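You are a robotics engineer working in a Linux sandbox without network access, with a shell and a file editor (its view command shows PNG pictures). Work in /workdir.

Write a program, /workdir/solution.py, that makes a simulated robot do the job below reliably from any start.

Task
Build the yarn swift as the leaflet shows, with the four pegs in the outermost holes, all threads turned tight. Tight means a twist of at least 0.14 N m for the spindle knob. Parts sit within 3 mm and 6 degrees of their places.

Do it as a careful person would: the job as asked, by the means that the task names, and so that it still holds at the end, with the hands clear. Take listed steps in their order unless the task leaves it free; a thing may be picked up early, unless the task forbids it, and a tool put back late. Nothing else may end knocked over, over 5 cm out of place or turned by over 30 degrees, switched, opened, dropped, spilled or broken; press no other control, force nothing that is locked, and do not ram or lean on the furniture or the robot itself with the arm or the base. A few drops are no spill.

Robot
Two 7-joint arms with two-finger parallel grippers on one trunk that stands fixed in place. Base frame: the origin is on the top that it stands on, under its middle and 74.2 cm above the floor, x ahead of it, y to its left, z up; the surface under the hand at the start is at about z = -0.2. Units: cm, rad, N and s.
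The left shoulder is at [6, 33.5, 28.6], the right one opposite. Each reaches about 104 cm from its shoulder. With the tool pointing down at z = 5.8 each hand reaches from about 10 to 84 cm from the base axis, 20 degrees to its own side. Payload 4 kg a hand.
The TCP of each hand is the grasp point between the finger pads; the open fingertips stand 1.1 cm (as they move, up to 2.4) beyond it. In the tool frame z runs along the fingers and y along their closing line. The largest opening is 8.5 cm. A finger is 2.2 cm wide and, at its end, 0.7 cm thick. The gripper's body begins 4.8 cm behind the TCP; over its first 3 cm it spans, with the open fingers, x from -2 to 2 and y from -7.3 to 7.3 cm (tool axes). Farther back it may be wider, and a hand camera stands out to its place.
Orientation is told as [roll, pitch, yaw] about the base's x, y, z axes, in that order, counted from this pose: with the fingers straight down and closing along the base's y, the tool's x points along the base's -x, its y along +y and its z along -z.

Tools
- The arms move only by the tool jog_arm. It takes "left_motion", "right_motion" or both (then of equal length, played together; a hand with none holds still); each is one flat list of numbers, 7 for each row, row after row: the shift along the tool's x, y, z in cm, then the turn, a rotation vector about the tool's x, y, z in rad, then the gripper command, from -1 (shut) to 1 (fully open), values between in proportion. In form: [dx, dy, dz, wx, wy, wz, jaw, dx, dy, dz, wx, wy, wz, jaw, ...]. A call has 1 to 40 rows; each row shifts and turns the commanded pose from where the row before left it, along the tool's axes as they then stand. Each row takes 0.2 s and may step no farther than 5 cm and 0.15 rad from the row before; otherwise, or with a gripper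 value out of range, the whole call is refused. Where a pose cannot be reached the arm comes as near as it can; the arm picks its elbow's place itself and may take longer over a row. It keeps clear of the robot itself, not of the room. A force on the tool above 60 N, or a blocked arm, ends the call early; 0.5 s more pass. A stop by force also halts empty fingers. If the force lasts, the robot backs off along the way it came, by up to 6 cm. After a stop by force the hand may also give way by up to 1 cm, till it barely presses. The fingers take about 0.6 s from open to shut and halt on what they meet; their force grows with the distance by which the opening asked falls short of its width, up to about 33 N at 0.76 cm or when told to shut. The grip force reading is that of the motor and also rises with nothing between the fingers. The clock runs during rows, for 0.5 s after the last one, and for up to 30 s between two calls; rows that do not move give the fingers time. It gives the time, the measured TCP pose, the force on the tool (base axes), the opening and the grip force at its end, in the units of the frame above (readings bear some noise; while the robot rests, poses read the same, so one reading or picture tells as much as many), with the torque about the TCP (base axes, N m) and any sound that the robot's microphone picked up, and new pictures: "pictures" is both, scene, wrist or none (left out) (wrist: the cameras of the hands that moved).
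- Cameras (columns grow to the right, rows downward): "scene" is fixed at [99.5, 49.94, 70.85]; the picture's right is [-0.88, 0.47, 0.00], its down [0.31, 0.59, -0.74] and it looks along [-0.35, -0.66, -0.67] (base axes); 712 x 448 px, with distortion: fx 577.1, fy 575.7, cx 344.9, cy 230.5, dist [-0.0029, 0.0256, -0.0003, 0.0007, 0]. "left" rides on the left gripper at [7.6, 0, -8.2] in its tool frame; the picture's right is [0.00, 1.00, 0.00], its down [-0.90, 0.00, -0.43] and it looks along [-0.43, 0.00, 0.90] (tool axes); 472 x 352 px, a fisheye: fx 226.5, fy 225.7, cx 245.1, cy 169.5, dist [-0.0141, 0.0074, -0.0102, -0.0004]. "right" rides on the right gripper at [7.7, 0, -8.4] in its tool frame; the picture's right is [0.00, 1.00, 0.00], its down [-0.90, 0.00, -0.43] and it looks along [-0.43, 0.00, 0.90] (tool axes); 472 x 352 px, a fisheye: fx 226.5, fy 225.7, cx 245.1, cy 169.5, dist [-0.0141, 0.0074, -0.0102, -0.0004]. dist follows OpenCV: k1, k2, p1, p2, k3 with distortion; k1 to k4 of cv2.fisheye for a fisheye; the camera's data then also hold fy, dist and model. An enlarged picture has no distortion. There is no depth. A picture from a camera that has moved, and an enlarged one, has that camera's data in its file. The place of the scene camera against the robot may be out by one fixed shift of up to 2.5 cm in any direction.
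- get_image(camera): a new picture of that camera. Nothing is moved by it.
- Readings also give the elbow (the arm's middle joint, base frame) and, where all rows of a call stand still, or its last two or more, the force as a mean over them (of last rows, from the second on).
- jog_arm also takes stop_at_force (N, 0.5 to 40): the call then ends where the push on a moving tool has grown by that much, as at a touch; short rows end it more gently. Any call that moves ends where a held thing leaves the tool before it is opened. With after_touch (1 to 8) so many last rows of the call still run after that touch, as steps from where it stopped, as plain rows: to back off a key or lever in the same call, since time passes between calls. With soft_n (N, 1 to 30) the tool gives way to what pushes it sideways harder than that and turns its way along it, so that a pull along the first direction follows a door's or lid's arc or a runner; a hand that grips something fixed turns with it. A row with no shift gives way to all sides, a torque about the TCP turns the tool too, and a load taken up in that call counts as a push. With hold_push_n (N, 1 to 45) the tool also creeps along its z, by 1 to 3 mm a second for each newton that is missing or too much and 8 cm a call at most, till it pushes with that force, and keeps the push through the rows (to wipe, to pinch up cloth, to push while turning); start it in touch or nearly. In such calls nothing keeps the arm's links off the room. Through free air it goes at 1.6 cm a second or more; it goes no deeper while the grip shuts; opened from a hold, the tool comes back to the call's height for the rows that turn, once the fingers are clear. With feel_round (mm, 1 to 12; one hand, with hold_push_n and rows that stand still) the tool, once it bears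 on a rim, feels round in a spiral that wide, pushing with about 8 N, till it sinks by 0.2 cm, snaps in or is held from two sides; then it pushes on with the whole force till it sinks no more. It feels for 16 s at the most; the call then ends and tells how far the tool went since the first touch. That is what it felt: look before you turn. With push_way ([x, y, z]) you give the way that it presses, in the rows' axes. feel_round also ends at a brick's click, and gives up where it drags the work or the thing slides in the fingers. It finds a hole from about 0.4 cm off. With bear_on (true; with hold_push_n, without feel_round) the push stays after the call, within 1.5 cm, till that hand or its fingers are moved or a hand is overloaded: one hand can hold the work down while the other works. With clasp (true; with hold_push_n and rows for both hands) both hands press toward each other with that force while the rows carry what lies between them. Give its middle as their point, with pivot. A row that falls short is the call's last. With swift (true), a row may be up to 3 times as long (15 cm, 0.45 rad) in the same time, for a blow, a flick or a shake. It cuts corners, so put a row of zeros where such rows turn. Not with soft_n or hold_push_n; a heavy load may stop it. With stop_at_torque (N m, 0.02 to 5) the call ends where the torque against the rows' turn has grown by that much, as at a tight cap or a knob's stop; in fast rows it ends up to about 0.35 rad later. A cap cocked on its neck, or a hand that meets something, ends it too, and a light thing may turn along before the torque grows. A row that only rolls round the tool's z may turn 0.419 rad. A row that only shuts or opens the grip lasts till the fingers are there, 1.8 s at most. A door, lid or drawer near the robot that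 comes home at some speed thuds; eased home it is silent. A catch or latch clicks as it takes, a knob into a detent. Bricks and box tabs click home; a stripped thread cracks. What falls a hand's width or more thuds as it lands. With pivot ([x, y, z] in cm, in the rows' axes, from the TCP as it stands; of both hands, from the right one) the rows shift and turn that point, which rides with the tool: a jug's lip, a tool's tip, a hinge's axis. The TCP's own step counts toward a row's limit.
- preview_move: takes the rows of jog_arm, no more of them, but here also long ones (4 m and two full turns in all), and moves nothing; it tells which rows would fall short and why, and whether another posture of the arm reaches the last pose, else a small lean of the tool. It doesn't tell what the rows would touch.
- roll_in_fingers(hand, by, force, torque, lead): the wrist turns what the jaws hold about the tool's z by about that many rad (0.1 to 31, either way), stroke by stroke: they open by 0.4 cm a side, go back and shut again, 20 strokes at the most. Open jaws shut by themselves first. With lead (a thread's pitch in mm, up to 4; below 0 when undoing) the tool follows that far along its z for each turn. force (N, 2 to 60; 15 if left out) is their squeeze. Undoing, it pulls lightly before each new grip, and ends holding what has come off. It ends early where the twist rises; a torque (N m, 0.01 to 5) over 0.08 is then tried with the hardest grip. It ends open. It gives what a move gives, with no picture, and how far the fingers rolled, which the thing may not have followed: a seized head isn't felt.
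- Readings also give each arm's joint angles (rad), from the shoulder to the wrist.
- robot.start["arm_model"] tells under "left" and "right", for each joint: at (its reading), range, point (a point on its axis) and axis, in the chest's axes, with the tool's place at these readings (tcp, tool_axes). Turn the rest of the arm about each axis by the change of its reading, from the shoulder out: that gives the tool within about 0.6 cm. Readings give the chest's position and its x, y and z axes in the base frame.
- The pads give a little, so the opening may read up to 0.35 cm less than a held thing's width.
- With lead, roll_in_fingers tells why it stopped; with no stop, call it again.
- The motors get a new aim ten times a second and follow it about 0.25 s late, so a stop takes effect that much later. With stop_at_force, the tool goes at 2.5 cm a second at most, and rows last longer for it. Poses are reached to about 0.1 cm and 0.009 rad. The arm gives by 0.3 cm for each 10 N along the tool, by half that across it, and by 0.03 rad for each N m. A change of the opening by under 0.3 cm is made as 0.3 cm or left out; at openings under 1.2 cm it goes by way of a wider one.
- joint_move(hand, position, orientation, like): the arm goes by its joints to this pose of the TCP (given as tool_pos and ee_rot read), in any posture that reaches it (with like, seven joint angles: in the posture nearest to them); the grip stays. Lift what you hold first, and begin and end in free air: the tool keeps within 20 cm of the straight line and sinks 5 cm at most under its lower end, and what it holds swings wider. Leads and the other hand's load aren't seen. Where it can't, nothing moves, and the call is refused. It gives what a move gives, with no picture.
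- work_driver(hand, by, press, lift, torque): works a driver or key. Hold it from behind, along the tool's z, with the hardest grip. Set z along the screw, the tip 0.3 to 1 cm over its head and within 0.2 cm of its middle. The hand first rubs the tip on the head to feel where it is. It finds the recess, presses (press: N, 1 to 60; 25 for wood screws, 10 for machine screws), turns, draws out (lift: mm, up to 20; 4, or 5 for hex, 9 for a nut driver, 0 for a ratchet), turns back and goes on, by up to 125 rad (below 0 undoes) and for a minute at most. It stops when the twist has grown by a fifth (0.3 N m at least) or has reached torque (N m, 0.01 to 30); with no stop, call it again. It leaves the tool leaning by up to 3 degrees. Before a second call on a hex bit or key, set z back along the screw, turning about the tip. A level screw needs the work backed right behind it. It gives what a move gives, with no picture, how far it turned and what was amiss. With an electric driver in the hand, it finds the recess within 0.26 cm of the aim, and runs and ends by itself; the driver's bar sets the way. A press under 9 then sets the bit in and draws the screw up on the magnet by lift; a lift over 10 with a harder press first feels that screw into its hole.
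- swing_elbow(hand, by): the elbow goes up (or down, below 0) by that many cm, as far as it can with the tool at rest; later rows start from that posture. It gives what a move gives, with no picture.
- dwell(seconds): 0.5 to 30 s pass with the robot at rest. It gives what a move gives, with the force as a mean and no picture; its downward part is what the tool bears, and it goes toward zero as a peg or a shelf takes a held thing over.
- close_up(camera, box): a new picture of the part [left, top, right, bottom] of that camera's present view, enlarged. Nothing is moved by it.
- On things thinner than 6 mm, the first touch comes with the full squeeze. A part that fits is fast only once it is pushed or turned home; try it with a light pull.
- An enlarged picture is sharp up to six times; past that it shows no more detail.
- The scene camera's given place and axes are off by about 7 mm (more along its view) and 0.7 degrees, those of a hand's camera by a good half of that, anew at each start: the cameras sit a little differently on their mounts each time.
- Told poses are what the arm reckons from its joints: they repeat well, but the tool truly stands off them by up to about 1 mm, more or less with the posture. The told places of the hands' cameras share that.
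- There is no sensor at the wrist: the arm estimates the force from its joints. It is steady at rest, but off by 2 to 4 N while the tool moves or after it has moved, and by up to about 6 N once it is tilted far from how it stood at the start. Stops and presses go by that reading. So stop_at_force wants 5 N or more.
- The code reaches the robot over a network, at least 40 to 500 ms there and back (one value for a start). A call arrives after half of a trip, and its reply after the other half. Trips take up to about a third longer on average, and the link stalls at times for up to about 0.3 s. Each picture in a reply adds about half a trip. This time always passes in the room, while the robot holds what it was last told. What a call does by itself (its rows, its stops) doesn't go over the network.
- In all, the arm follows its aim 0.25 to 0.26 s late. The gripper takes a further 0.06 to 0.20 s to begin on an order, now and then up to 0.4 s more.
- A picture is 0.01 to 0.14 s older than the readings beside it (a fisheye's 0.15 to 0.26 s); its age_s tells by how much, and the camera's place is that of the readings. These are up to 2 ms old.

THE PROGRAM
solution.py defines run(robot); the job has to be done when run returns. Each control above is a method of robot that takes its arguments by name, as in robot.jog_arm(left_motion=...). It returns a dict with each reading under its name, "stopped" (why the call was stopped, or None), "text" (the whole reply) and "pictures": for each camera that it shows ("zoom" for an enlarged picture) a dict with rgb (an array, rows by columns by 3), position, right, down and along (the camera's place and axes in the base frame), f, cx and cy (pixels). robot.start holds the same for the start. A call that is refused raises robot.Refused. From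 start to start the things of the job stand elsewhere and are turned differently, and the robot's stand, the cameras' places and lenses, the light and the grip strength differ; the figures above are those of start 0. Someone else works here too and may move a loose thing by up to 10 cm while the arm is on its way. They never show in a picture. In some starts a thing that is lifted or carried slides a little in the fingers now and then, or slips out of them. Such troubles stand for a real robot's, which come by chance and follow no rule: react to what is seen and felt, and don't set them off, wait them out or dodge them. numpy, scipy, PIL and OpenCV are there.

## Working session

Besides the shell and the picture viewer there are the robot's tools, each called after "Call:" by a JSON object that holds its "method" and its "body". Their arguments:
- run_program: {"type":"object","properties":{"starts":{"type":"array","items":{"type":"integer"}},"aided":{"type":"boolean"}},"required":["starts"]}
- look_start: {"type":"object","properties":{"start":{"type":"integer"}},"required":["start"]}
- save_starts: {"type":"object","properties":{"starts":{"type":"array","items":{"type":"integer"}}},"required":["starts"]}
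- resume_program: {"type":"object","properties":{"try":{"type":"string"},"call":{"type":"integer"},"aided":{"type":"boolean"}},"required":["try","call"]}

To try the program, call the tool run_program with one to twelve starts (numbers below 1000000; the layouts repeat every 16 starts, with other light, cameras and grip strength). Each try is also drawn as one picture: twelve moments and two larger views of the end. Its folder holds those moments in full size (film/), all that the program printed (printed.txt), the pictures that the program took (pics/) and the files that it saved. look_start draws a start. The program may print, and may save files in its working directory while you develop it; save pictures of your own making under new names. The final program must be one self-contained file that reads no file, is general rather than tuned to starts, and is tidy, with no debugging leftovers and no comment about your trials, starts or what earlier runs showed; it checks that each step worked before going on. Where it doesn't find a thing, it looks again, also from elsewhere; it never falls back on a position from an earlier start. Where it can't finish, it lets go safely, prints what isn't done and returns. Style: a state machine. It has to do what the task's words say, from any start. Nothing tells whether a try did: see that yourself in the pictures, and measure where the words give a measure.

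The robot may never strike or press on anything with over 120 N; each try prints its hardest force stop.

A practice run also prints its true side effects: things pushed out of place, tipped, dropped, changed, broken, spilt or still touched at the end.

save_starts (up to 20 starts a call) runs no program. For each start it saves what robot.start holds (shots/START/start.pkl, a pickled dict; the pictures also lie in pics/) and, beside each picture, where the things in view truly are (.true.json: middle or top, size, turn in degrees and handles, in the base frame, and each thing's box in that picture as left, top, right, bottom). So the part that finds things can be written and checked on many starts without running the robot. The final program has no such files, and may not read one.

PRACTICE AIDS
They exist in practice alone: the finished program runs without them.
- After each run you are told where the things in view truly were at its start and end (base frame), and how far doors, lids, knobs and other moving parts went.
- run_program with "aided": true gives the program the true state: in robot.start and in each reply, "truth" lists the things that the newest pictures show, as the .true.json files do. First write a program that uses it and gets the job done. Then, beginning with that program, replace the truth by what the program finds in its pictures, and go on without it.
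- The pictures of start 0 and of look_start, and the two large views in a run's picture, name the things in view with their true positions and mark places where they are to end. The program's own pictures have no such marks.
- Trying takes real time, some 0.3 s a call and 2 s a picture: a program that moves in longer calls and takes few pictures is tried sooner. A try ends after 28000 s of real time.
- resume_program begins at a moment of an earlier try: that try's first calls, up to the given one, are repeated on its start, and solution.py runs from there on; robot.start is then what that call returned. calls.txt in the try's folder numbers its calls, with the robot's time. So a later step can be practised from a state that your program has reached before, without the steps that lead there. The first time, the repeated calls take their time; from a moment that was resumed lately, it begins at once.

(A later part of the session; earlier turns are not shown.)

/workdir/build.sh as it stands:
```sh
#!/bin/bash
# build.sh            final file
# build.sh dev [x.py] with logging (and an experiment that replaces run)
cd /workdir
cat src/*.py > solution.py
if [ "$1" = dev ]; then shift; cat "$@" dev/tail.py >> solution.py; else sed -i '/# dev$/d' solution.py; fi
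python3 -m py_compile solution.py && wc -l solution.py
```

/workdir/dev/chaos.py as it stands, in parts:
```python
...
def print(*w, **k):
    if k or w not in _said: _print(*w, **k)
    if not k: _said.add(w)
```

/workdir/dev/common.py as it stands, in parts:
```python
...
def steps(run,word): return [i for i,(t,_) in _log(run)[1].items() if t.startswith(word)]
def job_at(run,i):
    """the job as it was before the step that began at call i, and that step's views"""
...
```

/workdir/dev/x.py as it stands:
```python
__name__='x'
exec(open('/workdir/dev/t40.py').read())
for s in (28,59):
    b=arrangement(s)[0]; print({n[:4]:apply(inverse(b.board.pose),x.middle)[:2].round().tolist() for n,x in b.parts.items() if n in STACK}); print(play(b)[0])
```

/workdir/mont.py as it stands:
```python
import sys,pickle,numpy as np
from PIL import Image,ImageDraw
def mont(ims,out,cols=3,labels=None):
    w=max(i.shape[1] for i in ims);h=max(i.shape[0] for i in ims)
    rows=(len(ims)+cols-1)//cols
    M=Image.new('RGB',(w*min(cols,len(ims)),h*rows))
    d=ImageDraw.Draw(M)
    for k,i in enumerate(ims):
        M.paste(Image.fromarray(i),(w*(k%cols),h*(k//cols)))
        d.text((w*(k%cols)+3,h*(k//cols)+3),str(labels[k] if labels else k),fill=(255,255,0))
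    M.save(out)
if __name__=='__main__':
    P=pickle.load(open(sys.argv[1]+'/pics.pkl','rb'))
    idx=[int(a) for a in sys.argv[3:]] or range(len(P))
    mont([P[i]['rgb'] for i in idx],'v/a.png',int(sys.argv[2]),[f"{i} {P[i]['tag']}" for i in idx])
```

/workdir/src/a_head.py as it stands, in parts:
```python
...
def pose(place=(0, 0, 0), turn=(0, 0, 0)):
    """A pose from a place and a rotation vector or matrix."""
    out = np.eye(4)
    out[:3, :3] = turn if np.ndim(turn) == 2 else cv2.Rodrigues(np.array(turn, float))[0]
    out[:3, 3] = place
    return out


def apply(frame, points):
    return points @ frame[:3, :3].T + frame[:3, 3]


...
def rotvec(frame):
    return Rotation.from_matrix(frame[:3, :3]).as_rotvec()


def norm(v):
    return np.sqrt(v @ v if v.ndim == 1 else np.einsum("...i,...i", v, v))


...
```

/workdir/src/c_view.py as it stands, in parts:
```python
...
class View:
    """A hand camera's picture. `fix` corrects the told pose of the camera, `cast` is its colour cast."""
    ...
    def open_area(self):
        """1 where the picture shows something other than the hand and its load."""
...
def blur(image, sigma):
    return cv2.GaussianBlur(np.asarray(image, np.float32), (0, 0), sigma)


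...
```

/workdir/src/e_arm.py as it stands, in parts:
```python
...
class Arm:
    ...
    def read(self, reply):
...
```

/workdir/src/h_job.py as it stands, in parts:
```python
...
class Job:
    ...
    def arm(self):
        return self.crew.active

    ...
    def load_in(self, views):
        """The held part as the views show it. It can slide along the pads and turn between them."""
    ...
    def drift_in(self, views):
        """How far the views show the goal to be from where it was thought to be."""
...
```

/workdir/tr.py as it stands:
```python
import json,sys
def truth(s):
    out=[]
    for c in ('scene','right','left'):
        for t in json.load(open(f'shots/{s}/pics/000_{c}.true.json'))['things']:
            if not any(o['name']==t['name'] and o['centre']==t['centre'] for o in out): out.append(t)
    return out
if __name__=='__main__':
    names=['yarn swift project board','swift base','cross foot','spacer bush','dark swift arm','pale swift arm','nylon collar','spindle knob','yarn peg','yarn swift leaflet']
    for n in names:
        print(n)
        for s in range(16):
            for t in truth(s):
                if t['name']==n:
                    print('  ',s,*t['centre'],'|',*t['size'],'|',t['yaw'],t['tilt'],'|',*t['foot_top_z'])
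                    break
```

View /workdir/v/a.png

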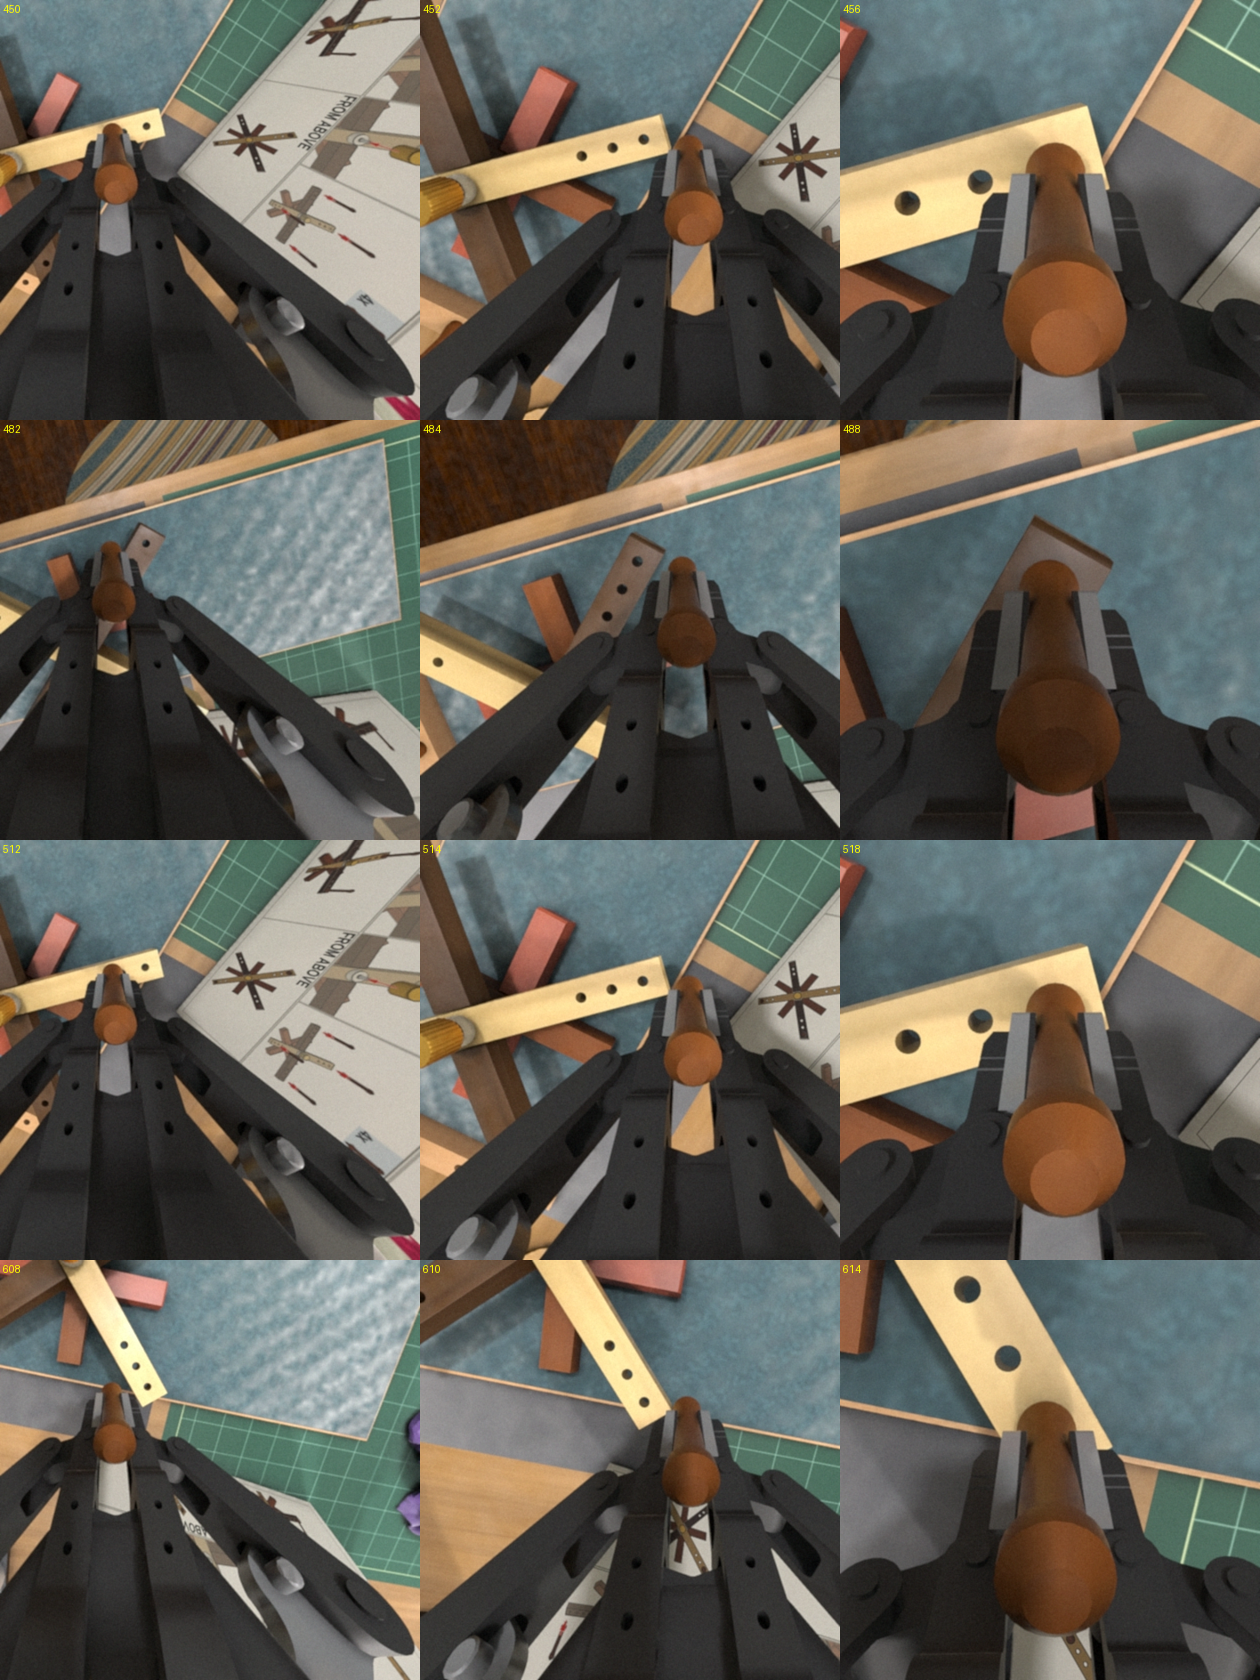

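```bash
cd /workdir && ./build.sh dev && cat dev/common.py
```

```text
2107 solution.py
import glob,pickle,sys,time,json
import numpy as np
sys.path.insert(0,'/workdir')
np.set_printoptions(precision=3,suppress=True,linewidth=170)
for f in sorted(glob.glob('/workdir/src/*.py')):
    exec(compile(open(f).read(),f,'exec'),globals())
from mont import mont
from tr import truth
from PIL import Image
def rpose(r,h): return pose(r[h+'_tool_pos'],Rotation.from_euler('xyz',r[h+'_ee_rot']).as_matrix()@np.diag([-1.,1,-1]))
def u8(x): return np.clip(x,0,255).astype(np.uint8)
def things(t): return t['things'] if isinstance(t,dict) else t
def load(run,fix=None):
    """views of a logged run"""
    start,log=pickle.load(open(glob.glob(f'/workdir/runs/{run}')[0]+'/log.pkl','rb'))
    out=[];last=start;tr=start.get('truth')
    for i,(name,kw,r,tag) in enumerate([('start',{},start,'start')]+log):
        if 'left_tool_pos' in r: last=r
        tr=r.get('truth',tr)
        for k,p in r.get('pictures',{}).items():
            h=kw['camera'] if k=='zoom' else k
            if h=='scene': continue
            v=View(p,fix[h] if fix else np.eye(4),rpose(last,h),last[h+'_finger_gap']); v.side=h; v.tag=tag; v.truth=tr and things(tr); v.call=i
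            out.append(v)
    return out
def tboard(T):
    b=[t for t in T if 'project' in t['name']][0]; z=[t for t in T if t['name']=='swift base'][0]['foot_top_z'][0]
    return pose(at_height(b['centre'],z),Z*np.radians(b['yaw'])),b['size'][0]/82
def draw(v,bodies,others=(),k=1,crop=None):
    im=cv2.resize(u8(v.rgb),None,fx=k,fy=k,interpolation=cv2.INTER_CUBIC); allp=[]
    for b in bodies:
        p,_=edges_in_sight(b,v,[o for o in list(others)+list(bodies) if o is not b])
        for q in v.project(p)[0]:
            q=((q+.5)*k-.5).round().astype(int); allp.append(q); im[max(q[1]-1,0):q[1]+1,max(q[0]-1,0):q[0]+1]=(0,255,0)
    if crop and allp:
        c=np.clip(np.mean(allp,0).astype(int),crop//2,np.array(im.shape[1::-1])-crop//2); im=im[c[1]-crop//2:c[1]+crop//2,c[0]-crop//2:c[0]+crop//2]
    return im
NAMES={'swift base':'base','cross foot':'cross foot','spacer bush':'bush','dark swift arm':'dark arm','pale swift arm':'pale arm','nylon collar':'collar','spindle knob':'knob','yarn peg':'peg'}
def tbody(t,K):
    sh=K[NAMES[t['name']]]; return Body(sh,pose(np.array(t['centre'])-sh.middle*(4.6 if 'base' in t['name'] else 1),Z*np.radians(t['yaw'])))
def calibrated(run,st):
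    V=load(run); B,s=tboard(truth(st)); K=kit(s); fix={}
    for h in('left','right'): fix[h],z=calibrate([v for v in V if v.side==h and v.tag=='survey'],Body(K['board'],B))
    return load(run,fix),B,s
def note(*w): print(*w)
def surveyed(run):
    fix,B,s=pickle.load(open('/workdir/dev/cal.pkl','rb'))[run]
    return load(run,fix),B,s
def mosaic(V,frame,hx,hy,step=.1):
    pts=grid(frame,hx,hy,step); acc=0;w=1e-9
    for v in V:
        im,ok=v.from_above(pts); k=(ok*v.merit(pts)**6)[...,None]; acc=acc+k*im; w=w+k
    return u8(acc/w)[::-1]
def ran(run):
    fix,B,s=pickle.load(open(glob.glob(f'/workdir/runs/{run}')[0]+'/cal.pkl','rb'))
    return load(run,fix),B,s
def calls(run,a=0,b=None):
    start,log=pickle.load(open(glob.glob(f'/workdir/runs/{run}')[0]+'/log.pkl','rb'))
    for i,(n,kw,r,tag) in list(enumerate(log,1))[a:b]:
        if 'time_s' not in r or n in('close_up','get_image'): continue
        h=kw.get('hand') or ('left' if 'left_motion' in kw else 'right' if 'right_motion' in kw else h)
        print(i,n[:4],h[0],len(kw.get(h+'_motion',[]))//7,r['time_s'],r[h+'_tool_pos'],r[h+'_finger_gap'],r[h+'_force'],np.round(r[h+'_joint angles'],1),(r['stopped'] or '')[:50],tag if isinstance(tag,str) else '')
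def rlog(run): return pickle.load(open(glob.glob(f'/workdir/runs/{run}')[0]+'/log.pkl','rb'))[1]
def tdict(r): return {NAMES[t['name']]:t for t in things(r.get('truth') or []) if t['name'] in NAMES}
sys.path.insert(0,'/workdir/dev')
from snap import Replay
@lru_cache(1)
def _log(run): d='/workdir/runs/'+run; return pickle.load(open(d+'/log.pkl','rb')),pickle.load(open(d+'/snap.pkl','rb'))
def steps(run,word): return [i for i,(t,_) in _log(run)[1].items() if t.startswith(word)]
def job_at(run,i):
    """the job as it was before the step that began at call i, and that step's views"""
    (start,log),S=_log(run); tag,s=S[i]; j=Job(Replay(start,log,i)); b=j.bench=j.crew.bench=Bench(Body(kit(s['scale'])['board'],s['board']),s['scale'])
    b.parts={n:Body(b.kit[kind_of(n)],p) for n,p in s['parts'].items()}; b.fitted=list(s['fitted']); A={a.side:a for a in j.crew.arms}
    for h in A: vars(A[h]).update(s['arms'][h])
    j.crew.active=A[s['active']]; j.name,j.goal,j.drift=s['name'],s['goal'],s.get('drift',pose())
    if s['plan']: j.plan=Plan(**dict(s['plan'],arm=A[s['plan']['arm']]))
    if s['load'] is not None: j.arm.load=Body(b.kit[kind_of(j.name)],s['load']); b.parts.pop(j.name,None)
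    V=[]; end=min([k for k in S if k>i]+[len(log)]); last=start
    for k,(n,kw,r,_) in enumerate(log[:end]):
        if 'left_tool_pos' in r: last=r
        if k>=i and n in('close_up','get_image'):
            h=kw['camera']; v=View(list(r['pictures'].values())[0],A[h].fix,rpose(last,h),last[h+'_finger_gap'],A[h].load,A[h].cast); v.truth=things(r.get('truth') or []); v.side=h; V.append(v)
    return j,V
def sheet(ims,cols,size=None,f='/workdir/v/a.png'):
    ims=[cv2.resize(i,(size,size),interpolation=cv2.INTER_AREA) for i in ims] if size else list(ims); ims+=[ims[0]*0]*(-len(ims)%cols)
    Image.fromarray(np.vstack([np.hstack(ims[i:i+cols]) for i in range(0,len(ims),cols)])).save(f)
def changes(run,a=0,b=None,tol=.5):
    last={}
    for i,(n,kw,r,tag) in list(enumerate(rlog(run),1))[:b]:
        out=[]
        for t in things(r.get('truth') or []):
            k=t['name']; 
            if 'peg' in k: continue
            v=np.r_[t['centre'],t['yaw']/10,t['tilt']/10] if 'yaw' in t else np.array(t['centre'])
            if k not in last or norm(v-last[k])>tol:
                if k in last: out.append(f"{k} {t['centre']} y{t.get('yaw')} t{t.get('tilt')}")
                last[k]=v
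        if out and i>=a: print(i,tag,r.get('time_s'),*out)
def marked(x,v,oth,half=330,k=2):
    im=cv2.resize(u8(v.rgb),None,fx=k,fy=k,interpolation=cv2.INTER_CUBIC); e=edge_evidence(x,v,oth,.15)
    if e is None: return im[:2*half,:2*half]
    p,ac,pc,off,st=e; m=(st*np.exp(-.5*off**2/(.017**2+(.6/pc[:,None])**2))).max(1); P=(v.project(p)[0]+.5)*k-.5
    for q,w in zip(P,m): cv2.circle(im,tuple(q.round().astype(int)),2,(int(255*(1-w)),int(255*w),255*int(w<.3)),-1)
    c=np.clip(P.mean(0).astype(int),half,np.array(im.shape[1::-1])-half); return im[c[1]-half:c[1]+half,c[0]-half:c[0]+half]
```

Call:
{"method": "run_program", "body": {"starts": [402], "aided": true}}

```text
start 402: the program ran to its end; ended at 1326 s after 567 calls; force stops 0; side effects: none; picture: runs/053_start402/film.png
truly, at the start (base frame, cm): cross foot middle [67.6, -18.8, 1.1], turned 92.0 degrees; spacer bush middle [53.0, -23.0, 1.4], turned 92.0 degrees; dark swift arm middle [53.4, 5.9, 1.1], turned 85.0 degrees; pale swift arm middle [46.0, -12.6, 1.1], turned 85.0 degrees; nylon collar middle [64.6, 7.2, 0.6], turned 50.0 degrees; yarn peg middle [71.4, 39.5, 5.8], turned 85.0 degrees; yarn peg middle [64.8, 40.0, 5.8], turned 85.0 degrees; yarn peg middle [58.3, 40.5, 5.8], turned 85.0 degrees; yarn peg middle [51.7, 41.1, 5.8], turned 85.0 degrees; spindle knob middle [59.2, -13.2, 1.2], turned -66.0 degrees; yarn swift leaflet middle [22.7, -3.9, 12.0], turned 77.0 degrees; duster middle [45.6, 62.4, 0.7], its own corners [[51.2, 59.9, 0.4], [51.3, 68.1, -0.8], [37.1, 56.5, -0.8], [41.7, 48.9, -0.6]], 32% lying open; swift base middle [59.9, 19.4, 4.4], turned 85.0 degrees; yarn swift project board middle [58.8, 5.3, 0.6], turned 85.0 degrees
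truly, at the end (base frame, cm): cross foot middle [60.1, 19.4, 1.1], turned 2.0 degrees; dark swift arm middle [60.0, 19.4, 5.6], turned 134.0 degrees; pale swift arm middle [60.0, 19.4, 5.6], turned -136.0 degrees; nylon collar middle [60.1, 19.4, 7.0], turned 69.0 degrees; yarn peg middle [72.2, 31.3, 10.3], turned 74.0 degrees; yarn peg middle [48.2, 31.6, 10.3], turned 14.0 degrees; yarn peg middle [71.9, 7.3, 10.3], turned 28.0 degrees; yarn peg middle [47.9, 7.6, 10.3], turned 119.0 degrees; spindle knob middle [60.1, 19.4, 8.7], turned 156.0 degrees; purple band t-shirt middle [35.5, -52.6, 3.5], its own corners (two of the hem, then the upper outer ends) [[48.6, -53.7, -0.4], [34.6, -55.0, -0.7], [46.8, -41.2, -0.7], [42.9, -59.6, -0.7]], the middle of its top edge [23.0, -48.7, -0.3], 13% lying open; duster middle [45.6, 62.4, 0.7], its own corners [[51.2, 59.9, 0.4], [51.3, 68.1, -0.8], [37.1, 56.5, -0.8], [41.7, 48.9, -0.6]], 32% lying open
The swift is built.
real 1908 cpu 152 calls 567 from 5397
```

```bash
cd /workdir && ./build.sh && cmp solution.py bak/solution_052.py && echo restored; sed -n '/devise peg 1/,$p' runs/053_start402/notes.txt | grep -v "^notch\|^swift\|choose\|devise\|inspect\|reach\|grip" | cut -c1-150
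```

```text
2050 solution.py
restored
plan peg 1 0 left True 0.4 [51.027 41.625  6.841] [46.778  7.943 11.358]
== 444 align peg 1
load [-0.096  0.098 -0.017] [-0.004 -0.004 -0.001] 0.32
load [-0.069  0.106 -0.035] [-0.003 -0.002 -0.   ] 0.37
load [-0.083  0.113 -0.021] [-0.004 -0.002 -0.001] 0.34
host [-0.001 -0.233 -0.006] [0. 0. 0.] 0.58
== 448 enter peg 1
enter depth 0.86 [-0.026  0.101] [-2.7  1.6  0.6]
load [ 0.051 -0.045 -0.042] [0.004 0.003 0.001] 0.47
net depth 0.81
== 452 lower peg 1
lower [-0.006  0.051  0.031] [-3.   1.6 -0.5]
== 454 check peg 1
host [-0.053 -0.135  0.027] [ 0.    -0.    -0.005] 0.82
check [ 0.029  0.006 -0.033] 1.0 0.6
plan peg 2 0 left True 0.3 [57.662 39.84   6.835] [70.78   7.498 11.358]
== 473 align peg 2
load [-0.165  0.134 -0.057] [-0.007 -0.006 -0.002] 0.31
load [-0.111  0.091 -0.091] [-0.002 -0.002 -0.   ] 0.33
load [-0.13   0.109 -0.08 ] [-0.004 -0.003 -0.001] 0.31
host [ 0.001 -0.089 -0.033] [0.    0.    0.007] 0.41
== 477 enter peg 2
enter depth 0.86 [-0.031 -0.038] [-3.3  3.  -0.4]
load [ 0.068 -0.103  0.   ] [0.005 0.003 0.001] 0.44
net depth 0.8
== 481 lower peg 2
lower [-0.011 -0.008  0.019] [-3.1  2.6  0.6]
== 483 check peg 2
host [ 0.069 -0.002 -0.024] [0.    0.    0.009] 0.63
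check [-0.012 -0.093  0.002] 1.0 0.52
plan peg 3 0 left True 0.4 [64.068 39.559  6.806] [47.732 32.494 11.358]
== 502 align peg 3
load [ 0.021 -0.142 -0.133] [0.021 0.003 0.007] 0.33
load [ 0.165 -0.109 -0.078] [0.018 0.023 0.006] 0.38
load [ 0.068 -0.114 -0.116] [0.019 0.01  0.007] 0.34
host [-0.118  0.    -0.058] [ 0.    -0.     0.001] 0.45
== 506 enter peg 3
enter depth 0.89 [ 0.016 -0.032] [-2.5  2.2  0.8]
load [-0.096  0.162  0.029] [-0.017 -0.005 -0.005] 0.49
net depth 0.74
== 510 lower peg 3
lower [-0.034 -0.042  0.031] [-2.3  1.8  0.8]
== 512 check peg 3
host [-0.242 -0.124 -0.13 ] [-0.     0.     0.014] 0.7
check [-0.027  0.013  0.06 ] 1.0 0.57
plan peg 4 0 left True 0.3 [70.575 39.281  6.845] [71.251 31.453 11.358]
== 531 align peg 4
load [ 0.031  0.123 -0.139] [-0.007 -0.005 -0.002] 0.37
load [-0.03   0.073 -0.125] [-0.001 -0.004 -0.   ] 0.39
load [-0.009  0.094 -0.126] [-0.004 -0.004 -0.001] 0.35
host [-0.025 -0.174  0.087] [-0.     0.     0.005] 0.47
== 535 enter peg 4
enter depth 0.9 [-0.04  0.02] [-2.8  1.5  0. ]
load [ 0.002 -0.032  0.033] [0.004 0.002 0.001] 0.49
net depth 0.76
== 539 lower peg 4
lower [ 0.    -0.     0.004] [-2.9  2.1 -0.1]
== 541 check peg 4
host [-0.057 -0.112 -0.031] [-0.  0. -0.] 0.69
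check [0.039 0.006 0.037] 1.0 0.48
== 550 review peg 4
== 566 finish cross
```

```bash
cd /workdir && cat src/d1_calib.py src/e_arm.py; grep -n "peg" src/b_shapes.py src/f_bench.py
```

```text
# ---------------------------------------------------------------- camera calibration

def felt_texture(view, points, on_board):
    """The fine pattern of the felt on a grid of points; zero where there is no felt in sight."""
    image, valid = view.from_above(points)
    valid &= on_board & (unit(view.pose[:3, 3] - points)[..., 2] > 0.62)
    if valid.sum() < 100:
        return np.zeros(valid.shape, np.float32)
    levels = np.log(image + 10)
    blue, shade = blur(levels[..., 2] - levels[..., 0], 1), levels.mean(-1)
    felt = valid & (blue > np.percentile(blue[valid], 65) - 0.2)
    felt &= np.abs(blur(shade, 1) - blur(shade, 4)) < 0.09
    felt = cv2.erode(felt.astype(np.float32), np.ones((5, 5)))
    fine, coarse = (blur(shade * felt, s) / (blur(felt, s) + 1e-6) for s in (1, 4))
    return (fine - coarse) * felt


def felt_matches(views, board, reach, step=0.125, half=15):
    """Spots of felt seen in two views: the views' numbers and the two lines of sight."""
    points = grid(board.pose, board.shape.half[0] + 2, board.shape.half[1] + 2, step)
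    on_board = board.distance(points - 0.45 * Z) < -0.35
    textures = [felt_texture(view, points, on_board) for view in views]
    reach, matches = int(reach / step), []
    spots = [range(half + reach, n - half - reach, half) for n in on_board.shape]
    for (i, j), row, col in product(combinations(range(len(views)), 2), *spots):
        patch, window = (textures[k][row - n:row + n, col - n:col + n]
                         for k, n in ((i, half), (j, half + reach)))
        if np.mean(patch != 0) < 0.7 or np.mean(window != 0) < 0.5:
            continue
        score = cv2.matchTemplate(window, patch, cv2.TM_CCORR_NORMED)
        _, best, _, (u, v) = cv2.minMaxLoc(score)
        if best > 0.55 and 0 < min(u, v) and max(u, v) < 2 * reach:
            shift = np.array([u + vertex(*score[v, u - 1:u + 2]), v + vertex(*score[v - 1:v + 2, u])])
            spot = points[row, col]
            twin = spot + board.pose[:3, :2] @ (shift - reach) * step
            matches.append(((i, j), (apply(inverse(views[i].pose), spot), apply(inverse(views[j].pose), twin))))
    return [np.array(column) for column in zip(*matches)]


def calibrate(views, board):
    """Correct one camera's place so that its views agree on the felt. Returns it and the felt's height."""
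    told = np.array([view.told for view in views])
    height, found = board.place[2], np.zeros(6)
    for reach in (1.75, 0.5):
        matches = felt_matches(views, board.at(shifted(board.pose, (height - board.place[2]) * Z)), reach)
        if not matches or len(matches[0]) < 25:
            raise Setback("too little of the felt is in sight")
        pairs, rays = matches

        def misfit(values):
            cameras = (told @ pose(values[:3], values[3:6]))[pairs]
            eyes, ways = cameras[..., :3, 3], np.einsum("nkij,nkj->nki", cameras[..., :3, :3], rays)
            hits = eyes + ways * ((values[6] - eyes[..., 2]) / ways[..., 2])[..., None]
            return np.r_[(hits[:, 0] - hits[:, 1])[:, :2].ravel(), 0.05 * values[:3], 2 * values[3:6]]

        values = np.r_[found, height]
        for loss, scale in (("soft_l1", 0.1), ("cauchy", 0.07)):
            values = least_squares(misfit, values, loss=loss, f_scale=scale).x
        found, height = values[:6], values[6]
        for view in views:
            view.pose = view.told @ pose(found[:3], found[3:])
    note("calib", len(pairs), values[:3], values[3:6] * 1000, height, np.median(np.abs(misfit(values))))  # dev
    return pose(found[:3], found[3:]), height


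# ---------------------------------------------------------------- arms

WIDE_OPEN = 8.5
UPPER_ARM, FOREARM, WRIST = 42.1, 31.45, 31.0
REACH = UPPER_ARM + FOREARM - 1.2
LOWEST_ELBOW = 36.5
FINGER_TINT = (0.06, 0.1)


def split(tool):
    """A tool's attitude as the heading of its camera side and a swing from straight down."""
    lean = swing(-Z, tool[:3, 2])
    return bearing(pose(turn=-lean)[:3, :3] @ tool[:3, 0]), lean


def blend(a, b, share):
    step = inverse(a) @ b
    return a @ pose(share * step[:3, 3], share * rotvec(step))


class Arm:
    """One arm with its gripper and camera.

    `aim` is the commanded pose, `tool` the read one, `load` the held part in the tool's frame.
    """

    def __init__(self, robot, side):
        self.robot, self.side = robot, side
        self.sign = 1 if side == "left" else -1
        start = robot.start
        first_joint, second_joint = start["arm_model"][side]["point"][:2]
        self.shoulder = at_height(first_joint, second_joint[2]) + start["chest position"]
        self.opening, self.fix, self.load, self.cast = WIDE_OPEN, np.eye(4), None, np.zeros(3)
        self.read(start)
        self.aim = self.tool
        self.first_view = self.view_of(start["pictures"][side])
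        self.mount = inverse(self.tool) @ self.first_view.told
        fingers = np.vstack([body.core for body in finger_bodies(self.gap)[2:]])
        self.cast[1:] = self.first_view.colour_at(apply(self.tool, fingers))[1:] - FINGER_TINT

    def read(self, reply):
        reading = lambda name: np.array(reply[f"{self.side}_{name}"])
        turn = Rotation.from_euler("xyz", reading("ee_rot")).as_matrix() @ np.diag([-1, 1, -1])
        self.tool = pose(reading("tool_pos"), turn)
        self.gap, self.moment = float(reading("finger_gap")), reading("moment")
        self.force = reading("force")  # dev
        self.joints, self.elbow = reading("joint angles"), reading("elbow")
        self.roll = -self.sign * self.joints[6]
        return reply

    def twist(self, tool):
        """About the last joint's angle; it is zero with the camera away from the shoulder."""
        wrist = apply(tool, -WRIST * Z) - self.shoulder
        return wrap(split(tool)[0] - bearing(wrist))

    def strain(self, tool, leeway=0.0):
        """How awkward a pose is, with leeway to either side and above; infinite where it is out of reach."""
        wrist = apply(tool, -WRIST * Z) - self.shoulder
        stretch = norm(wrist + np.copysign(leeway, wrist @ tool[:3, 1]) * tool[:3, 1] + 2 * leeway * Z)
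        twist, across = abs(self.twist(tool)), -self.sign * tool[1, 3]
        if norm(wrist) < 28 + leeway / 2 or stretch > REACH or twist > 2.4 or across > 32:
            return np.inf
        elbow = self.highest_elbow(tool)
        bend = norm(swing(self.shoulder + wrist - elbow, tool[:3, 2]))
        if bend > 1.95 or elbow[2] < LOWEST_ELBOW:
            return np.inf
        excess = np.maximum([stretch - 66, 0.4 - bend, across - 15, LOWEST_ELBOW + 8 - elbow[2]], 0)
        return 0.1 * twist ** 2 + excess @ (excess[0] / 30, 3, 0.05, excess[3] / 6)

    def highest_elbow(self, tool):
        wrist = apply(tool, -WRIST * Z) - self.shoulder
        cosine = (UPPER_ARM ** 2 + wrist @ wrist - FOREARM ** 2) / (2 * UPPER_ARM * norm(wrist))
        slope = np.arcsin(unit(wrist)[2]) + np.arccos(min(cosine, 1))
        return self.shoulder + UPPER_ARM * (np.cos(slope) * compass(bearing(wrist)) + np.sin(slope) * Z)

    def route(self, start, goals, step=4.5):
        """Poses a row apart that lead through the goals, without winding the wrist over its stop."""
        poses, twist = [start], self.twist(start)
        if start is self.aim:
            twist = self.roll + wrap(twist - self.roll)
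        for goal in goals:
            origin = poses[-1]
            (heading, lean), (last_heading, last_lean) = split(origin), split(goal)
            turn = self.twist(goal) - twist
            twist += turn
            turn += wrap(last_heading - heading - turn)
            shift = goal[:3, 3] - origin[:3, 3]
            rows = int(max(norm(shift) / step, np.hypot(turn, norm(last_lean - lean)) / 0.14)) + 1
            while True:
                leg = [pose(origin[:3, 3] + k * shift, lean + k * (last_lean - lean))
                       @ tool_pose((0, 0, 0), heading + k * turn) for k in np.linspace(0, 1, rows + 1)]
                if max(norm(rotvec(inverse(a) @ b)) for a, b in zip(leg, leg[1:])) < 0.149:
                    break
                rows += 1
            poses += leg[1:]
        return poses[1:]

    def move(self, *goals, step=4.5, opening=None, rest=0, **options):
        """Go through the goals. Returns why the robot stopped early, or None."""
        poses = self.route(self.aim, goals, step)
        poses += [poses[-1] if poses else self.aim] * rest
        return self.follow(poses or [self.aim], opening, **options)

    def go(self, *goals, **options):
        """A move that has to arrive."""
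        stopped = self.move(*goals, rest=1, **options)
        if stopped:
            raise Setback(stopped)

    def follow(self, poses, opening=None, **options):
        if opening is not None:
            self.opening = np.clip(opening, 0, WIDE_OPEN)
        for first in range(0, len(poses), 40):
            path = [self.aim] + poses[first:first + 40]
            steps = [inverse(a) @ b for a, b in zip(path, path[1:])]
            rows = [[*s[:3, 3], *rotvec(s), 2 * self.opening / WIDE_OPEN - 1] for s in steps]
            motion = {f"{self.side}_motion": np.round(rows, 6).ravel().tolist()}
            stopped = self.read(self.robot.jog_arm(**motion, **options))["stopped"]
            if stopped:
                self.aim = self.tool
                return stopped
            short = norm((path[-1] - self.tool)[:3, 3])
            self.aim = blend(path[-1], self.tool, 0.3 if short < 0.5 else 1.0)
            if short > 1.5:
                return "the arm fell short"
        return None

    def screw(self, axis, by, pace, **options):
        """Turn clockwise about an upright axis by `pace` a row. Bearing down keeps the work from turning along."""
        angles = np.r_[0, 0, np.arange(0, by, pace)]
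        self.move(*[turn_about(axis, -angle * Z) @ self.aim for angle in angles], rest=1, hold_push_n=13, **options)

    def steady_torque(self):
        self.read(self.robot.dwell(seconds=1.0))
        self.aim = self.tool
        return self.moment[2]

    def cruise(self, poses):
        """A long move in free air. A low elbow is raised on the way, to keep it off the leaflet."""
        legs = 1 if self.highest_elbow(poses[-1])[2] > LOWEST_ELBOW + 18 else len(poses) // 9 + 1
        for leg in np.array_split(poses, legs):
            self.go(*leg)
            room = self.highest_elbow(self.tool)[2] - self.elbow[2]
            if self.elbow[2] - room < LOWEST_ELBOW + 10 and room > 1.2:
                self.read(self.robot.swing_elbow(hand=self.side, by=float(room)))
                note("elbow", self.side, round(room, 1), self.elbow, self.highest_elbow(self.tool), (self.tool - self.aim)[:3, 3])  # dev

    def untangle(self):
        """Bring a shoulder that has turned over back to its usual posture, high in free air."""
        if self.joints[1] > 0.05 and abs(self.joints[2]) < 1.3:
            return
        self.go(shifted(self.aim, max(0, 33 - self.aim[2, 3]) * Z))
        self.read(self.robot.joint_move(hand=self.side, position=[50, 30 * self.sign, 33], orientation=[0, 0, np.pi],
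                                        like=[0, 0.4, 0, 1.4, 0, 1.3, 0]))
        self.aim = self.tool

    def hull(self):
        """Points all over the hand, opened wide if it is empty, and all over its load as it may sag."""
        points = list(hand_skin(round(self.gap)))
        if not self.load:
            return np.vstack([*points, *hand_skin(WIDE_OPEN)])
        skin, up = self.load.skin, self.tool[2, :3]
        return np.vstack([*points, skin, skin - np.outer(0.5 + 0.2 * norm(np.cross(skin, up)), up)])

    def view_of(self, picture):
        return View(picture, self.fix, self.tool, self.gap, self.load, self.cast)

    def look(self):
        return self.view_of(self.robot.get_image(camera=self.side)["pictures"][self.side])

    def close_up(self, points, margin):
        """An enlarged picture that takes in the points and a margin (cm) round them."""
        eye = self.tool @ self.mount @ self.fix
        points = np.reshape(points, (-1, 3))
        pixels, _ = self.first_view.project(apply(self.first_view.pose @ inverse(eye), points))
        size = np.array(self.first_view.rgb.shape[1::-1])
        rim = margin * self.first_view.focal[0] / norm(points - eye[:3, 3]).min()
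        half = np.clip(np.ptp(pixels, axis=0).max() / 2 + rim, 40, 140)
        middle = np.clip((pixels.min(0) + pixels.max(0)) / 2, half, size - half)
        box = np.r_[middle - half, middle + half].astype(int).tolist()
        return self.view_of(self.robot.close_up(camera=self.side, box=box)["pictures"]["zoom"])

    def viewpoint(self, point, distance, twist, lean):
        """A tool pose from which the camera looks at the point, drawn in until it is in reach."""
        tool = tool_pose(point, bearing(point - self.shoulder) + twist, lean)
        tool = shifted(tool, point - apply(tool @ self.mount, distance * Z))
        for _ in range(40):
            wrist = apply(tool, -WRIST * Z) - self.shoulder
            if norm(wrist) < REACH - 3:
                break
            tool = shifted(tool, -compass(bearing(wrist)))
        return tool

    def rest_pose(self):
        return tool_pose(self.shoulder + (40, 17 * self.sign, 7), -0.6 * self.sign)


src/b_shapes.py:184:        "peg": Turned(scale, (0, -1.6), (0.37, -1.6), (0.47, -1.5), (0.47, 0), (1.1, 0), (1.1, 0.4),
src/f_bench.py:6:PEGS = ("peg 1", "peg 2", "peg 3", "peg 4")
src/f_bench.py:13:    return "peg" if name in PEGS else name
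src/f_bench.py:97:        """Whether what looks like a part is only the rack, which bears nothing but pegs."""
src/f_bench.py:131:        """What a part's seat belongs to: an arm for a peg, else the swift as far as it is built."""
src/f_bench.py:140:        """The poses in which a part may be fitted; of the pegs' holes, the farthest from the rack first."""
src/f_bench.py:143:            taken = [self.parts[peg].place for peg in PEGS if peg in self.fitted and peg != name]
src/f_bench.py:228:        """Pads or knuckles that pinch a peg's head can't hold its neck."""
```

```bash
cd /workdir && ls -d runs/*/log.pkl | tr '\n' ' '; cat > dev/t56.py <<'E'
exec(open('/workdir/dev/common.py').read())
def note(*w): pass
def mk(mode):
    def slopes(self):
        smooth = blur(np.sqrt(self.rgb + 12), 1.3 if self.fisheye is None else 0.6)
        slopes = [cv2.Scharr(smooth, -1, *order) for order in ((1, 0), (0, 1))]
        size = np.hypot(norm(slopes[0]), norm(slopes[1]))
        upper, whole = size[20:200, 100:-100], size[20:-20, 100:-100][self.open_area[20:-20, 100:-100] > 0]
        a,b=2 * np.percentile(upper, 35), 3.5 * np.percentile(whole if whole.size else upper, 15)
        G.append((round(float(a),1),round(float(b),1)))
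        grain = (a if mode=='old' else min(a,b)) + 0.5
        return [slope * self.open_area[..., None] / np.float32(grain) for slope in slopes]
    p=cached_property(slopes); p.__set_name__(View,'slopes'); View.slopes=p
for run in sys.argv[1:]:
    for i in steps(run,'align peg'):
        for mode in('old','new'):
            G=[]; mk(mode); j,V=job_at(run,i); b=j.arm.load; L=j.load_in(V); d=j.drift_in(V)
            print(run,i,mode,L.place,rotvec(L.pose@inverse(b.pose)),round(L.support,2),apply(d,j.goal[:3,3])-j.goal[:3,3],G[:2],[(v.rgb.shape[0],int(v.focal[0])) for v in V])
E
export OMP_NUM_THREADS=1; python3 dev/t56.py 053_start402 048_start66 048_start67 048_start69
```

```text
runs/014_start0/log.pkl runs/014_start10/log.pkl runs/014_start12/log.pkl runs/014_start9/log.pkl runs/015_start17/log.pkl runs/015_start18/log.pkl runs/015_start21/log.pkl runs/015_start23/log.pkl runs/015_start24/log.pkl runs/015_start27/log.pkl runs/015_start29/log.pkl runs/015_start41/log.pkl runs/018_start32/log.pkl runs/018_start33/log.pkl runs/018_start37/log.pkl runs/018_start39/log.pkl runs/018_start40/log.pkl runs/018_start43/log.pkl runs/018_start44/log.pkl runs/018_start45/log.pkl runs/019_start32/log.pkl runs/019_start33/log.pkl runs/019_start37/log.pkl runs/019_start40/log.pkl runs/019_start44/log.pkl runs/019_start45/log.pkl runs/020_start14/log.pkl runs/020_start4/log.pkl runs/020_start5/log.pkl runs/023_start0/log.pkl runs/023_start1/log.pkl runs/023_start10/log.pkl runs/023_start11/log.pkl runs/023_start12/log.pkl runs/023_start13/log.pkl runs/023_start2/log.pkl runs/023_start3/log.pkl runs/023_start6/log.pkl runs/023_start7/log.pkl runs/023_start8/log.pkl runs/023_start9/log.pkl runs/024_start10/log.pkl runs/024_start12/log.pkl runs/024_start13/log.pkl runs/024_start14/log.pkl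 runs/024_start15/log.pkl runs/024_start34/log.pkl runs/024_start35/log.pkl runs/024_start4/log.pkl runs/024_start42/log.pkl runs/024_start47/log.pkl runs/024_start5/log.pkl runs/024_start6/log.pkl runs/025_start12/log.pkl runs/026_start48/log.pkl runs/026_start49/log.pkl runs/026_start51/log.pkl runs/026_start55/log.pkl runs/026_start56/log.pkl runs/026_start57/log.pkl runs/026_start60/log.pkl runs/026_start61/log.pkl runs/027_start57/log.pkl runs/028_start57/log.pkl runs/029_start57/log.pkl runs/030_start57/log.pkl runs/031_start60/log.pkl runs/032_start51/log.pkl runs/033_start48/log.pkl runs/034_start55/log.pkl runs/035_start62/log.pkl runs/035_start63/log.pkl runs/035_start64/log.pkl runs/035_start65/log.pkl runs/035_start66/log.pkl runs/035_start67/log.pkl runs/035_start68/log.pkl runs/035_start69/log.pkl runs/035_start70/log.pkl runs/035_start71/log.pkl runs/035_start72/log.pkl runs/035_start74/log.pkl runs/036_start105/log.pkl runs/036_start75/log.pkl runs/036_start76/log.pkl runs/036_start77/log.pkl runs/036_start80/log.pkl runs/036_start81/log.pkl runs/036_start87/log.pkl runs/036_start88/log.pkl runs/036_start90/log.pkl runs/036_start93/log.pkl runs/043_start200/log.pkl runs/043_start203/log.pkl runs/043_start204/log.pkl runs/043_start206/log.pkl runs/043_start900004/log.pkl runs/045_start203/log.pkl runs/046_start203/log.pkl runs/047_start206/log.pkl runs/048_start66/log.pkl runs/048_start67/log.pkl runs/048_start69/log.pkl runs/048_start75/log.pkl runs/051_start336/log.pkl runs/053_start402/log.pkl 053_start402 444 old [-0.763  0.112  4.87 ] [-0.004 -0.002 -0.001] 0.33 [-0.001 -0.233 -0.006] [(6.5, 5.1), (4.5, 4.4)] [(472, 162), (472, 220)]
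053_start402 444 new [-0.763  0.113  4.869] [-0.004 -0.002 -0.001] 0.34 [-0.001 -0.233 -0.006] [(6.5, 5.1), (4.5, 4.4)] [(472, 162), (472, 220)]
053_start402 473 old [-0.81   0.108  4.811] [-0.004 -0.003 -0.002] 0.27 [ 0.001 -0.089 -0.033] [(8.7, 5.7), (7.2, 5.6)] [(472, 162), (472, 220)]
053_start402 473 new [-0.809  0.109  4.81 ] [-0.004 -0.003 -0.001] 0.31 [ 0.001 -0.089 -0.033] [(8.7, 5.7), (7.2, 5.6)] [(472, 162), (472, 220)]
053_start402 502 old [-0.611 -0.114  4.774] [0.018 0.01  0.007] 0.33 [-0.118  0.    -0.058] [(5.7, 4.8), (5.4, 4.7)] [(472, 162), (472, 219)]
053_start402 502 new [-0.611 -0.114  4.775] [0.019 0.01  0.007] 0.34 [-0.118  0.    -0.058] [(5.7, 4.8), (5.4, 4.7)] [(472, 162), (472, 219)]
053_start402 531 old [-0.69   0.093  4.765] [-0.003 -0.004 -0.001] 0.32 [-0.025 -0.174  0.087] [(9.3, 5.7), (6.3, 5.3)] [(472, 162), (472, 219)]
053_start402 531 new [-0.689  0.094  4.765] [-0.004 -0.004 -0.001] 0.35 [-0.025 -0.174  0.087] [(9.3, 5.7), (6.3, 5.3)] [(472, 162), (472, 219)]
048_start66 572 old [-0.763  0.017  4.727] [-0.001 -0.007 -0.   ] 0.34 [-0.085 -0.238 -0.01 ] [(5.7, 5.6), (6.4, 5.6)] [(472, 234), (472, 234)]
048_start66 572 new [-0.763  0.017  4.728] [-0.001 -0.007 -0.   ] 0.35 [-0.085 -0.238 -0.01 ] [(5.7, 5.6), (6.4, 5.6)] [(472, 234), (472, 234)]
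048_start66 601 old [-0.816  0.014  4.854] [ 0.001 -0.005  0.   ] 0.53 [-0.059 -0.112  0.043] [(4.2, 4.6), (4.5, 4.8)] [(472, 236), (472, 235)]
048_start66 601 new [-0.816  0.014  4.854] [ 0.001 -0.005  0.   ] 0.53 [-0.059 -0.112  0.043] [(4.2, 4.6), (4.5, 4.8)] [(472, 236), (472, 235)]
048_start66 630 old [-0.721  0.048  4.757] [-0.002 -0.005 -0.   ] 0.47 [ 0.025 -0.151  0.009] [(7.2, 5.5), (7.2, 5.7)] [(472, 234), (472, 235)]
048_start66 630 new [-0.721  0.048  4.757] [-0.002 -0.005 -0.   ] 0.5 [ 0.025 -0.151  0.009] [(7.2, 5.5), (7.2, 5.7)] [(472, 234), (472, 235)]
048_start66 659 old [-0.726  0.052  4.804] [-0.002 -0.    -0.001] 0.5 [ 0.125 -0.076 -0.039] [(4.7, 4.9), (5.8, 5.2)] [(472, 232), (472, 233)]
048_start66 659 new [-0.724  0.053  4.801] [-0.002 -0.001 -0.001] 0.5 [ 0.125 -0.076 -0.039] [(4.7, 4.9), (5.8, 5.2)] [(472, 232), (472, 233)]
048_start67 473 old [-0.669  0.062  4.83 ] [-0.003 -0.    -0.001] 0.4 [ 0.016 -0.214  0.021] [(5.2, 3.4), (5.5, 3.4)] [(472, 294), (472, 288)]
048_start67 473 new [-0.67   0.062  4.832] [-0.003  0.    -0.001] 0.45 [ 0.016 -0.214  0.021] [(5.2, 3.4), (5.5, 3.4)] [(472, 294), (472, 288)]
048_start67 502 old [-0.68   0.021  4.771] [ 0.002 -0.001  0.001] 0.53 [-0.065 -0.098  0.082] [(3.7, 2.9), (3.8, 2.9)] [(472, 293), (472, 289)]
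048_start67 502 new [-0.68   0.021  4.771] [ 0.002 -0.001  0.001] 0.54 [-0.065 -0.098  0.082] [(3.7, 2.9), (3.8, 2.9)] [(472, 293), (472, 289)]
048_start67 531 old [-0.756  0.071  4.965] [-0.    -0.004  0.   ] 0.48 [ 0.118 -0.159  0.127] [(5.9, 3.2), (5.9, 3.5)] [(472, 293), (472, 286)]
048_start67 531 new [-0.756  0.071  4.965] [-0.    -0.004  0.   ] 0.53 [ 0.118 -0.159  0.127] [(5.9, 3.2), (5.9, 3.5)] [(472, 293), (472, 286)]
048_start67 560 old [-0.696  0.048  4.851] [ 0.    -0.001  0.   ] 0.46 [ 0.031 -0.087  0.053] [(3.7, 2.8), (4.3, 3.3)] [(472, 295), (472, 286)]
048_start67 560 new [-0.699  0.047  4.857] [ 0.    -0.001  0.   ] 0.48 [ 0.031 -0.087  0.053] [(3.7, 2.8), (4.3, 3.3)] [(472, 295), (472, 286)]
048_start69 565 old [-0.896  0.074  5.038] [-0.    -0.005  0.   ] 0.37 [-0.07  -0.215 -1.055] [(5.9, 3.3), (6.0, 3.3)] [(472, 247), (472, 248)]
048_start69 565 new [-0.887  0.074  5.023] [-0.    -0.006  0.   ] 0.42 [-0.07  -0.215 -1.055] [(5.9, 3.3), (6.0, 3.3)] [(472, 247), (472, 248)]
048_start69 594 old [-0.802  0.062  4.956] [0.001 0.    0.001] 0.51 [-0.1   -0.09  -0.059] [(3.9, 2.6), (4.3, 2.9)] [(472, 246), (472, 246)]
048_start69 594 new [-0.802  0.062  4.956] [0.001 0.    0.001] 0.53 [-0.1   -0.09  -0.059] [(3.9, 2.6), (4.3, 2.9)] [(472, 246), (472, 246)]
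048_start69 623 old [-0.931  0.076  5.027] [-0.002 -0.    -0.   ] 0.5 [ 0.129 -0.196 -0.024] [(6.7, 3.1), (6.6, 3.3)] [(472, 244), (472, 246)]
048_start69 623 new [-0.924  0.075  5.015] [-0.002 -0.001 -0.   ] 0.57 [ 0.129 -0.196 -0.024] [(6.7, 3.1), (6.6, 3.3)] [(472, 244), (472, 246)]
048_start69 652 old [-0.821  0.072  5.003] [-0.    -0.004  0.   ] 0.5 [ 0.068 -0.028 -1.061] [(3.4, 2.8), (4.3, 3.2)] [(472, 246), (472, 248)]
048_start69 652 new [-0.821  0.072  5.003] [-0.    -0.004  0.   ] 0.52 [ 0.067 -0.028 -1.061] [(3.4, 2.8), (4.3, 3.2)] [(472, 246), (472, 248)]
```

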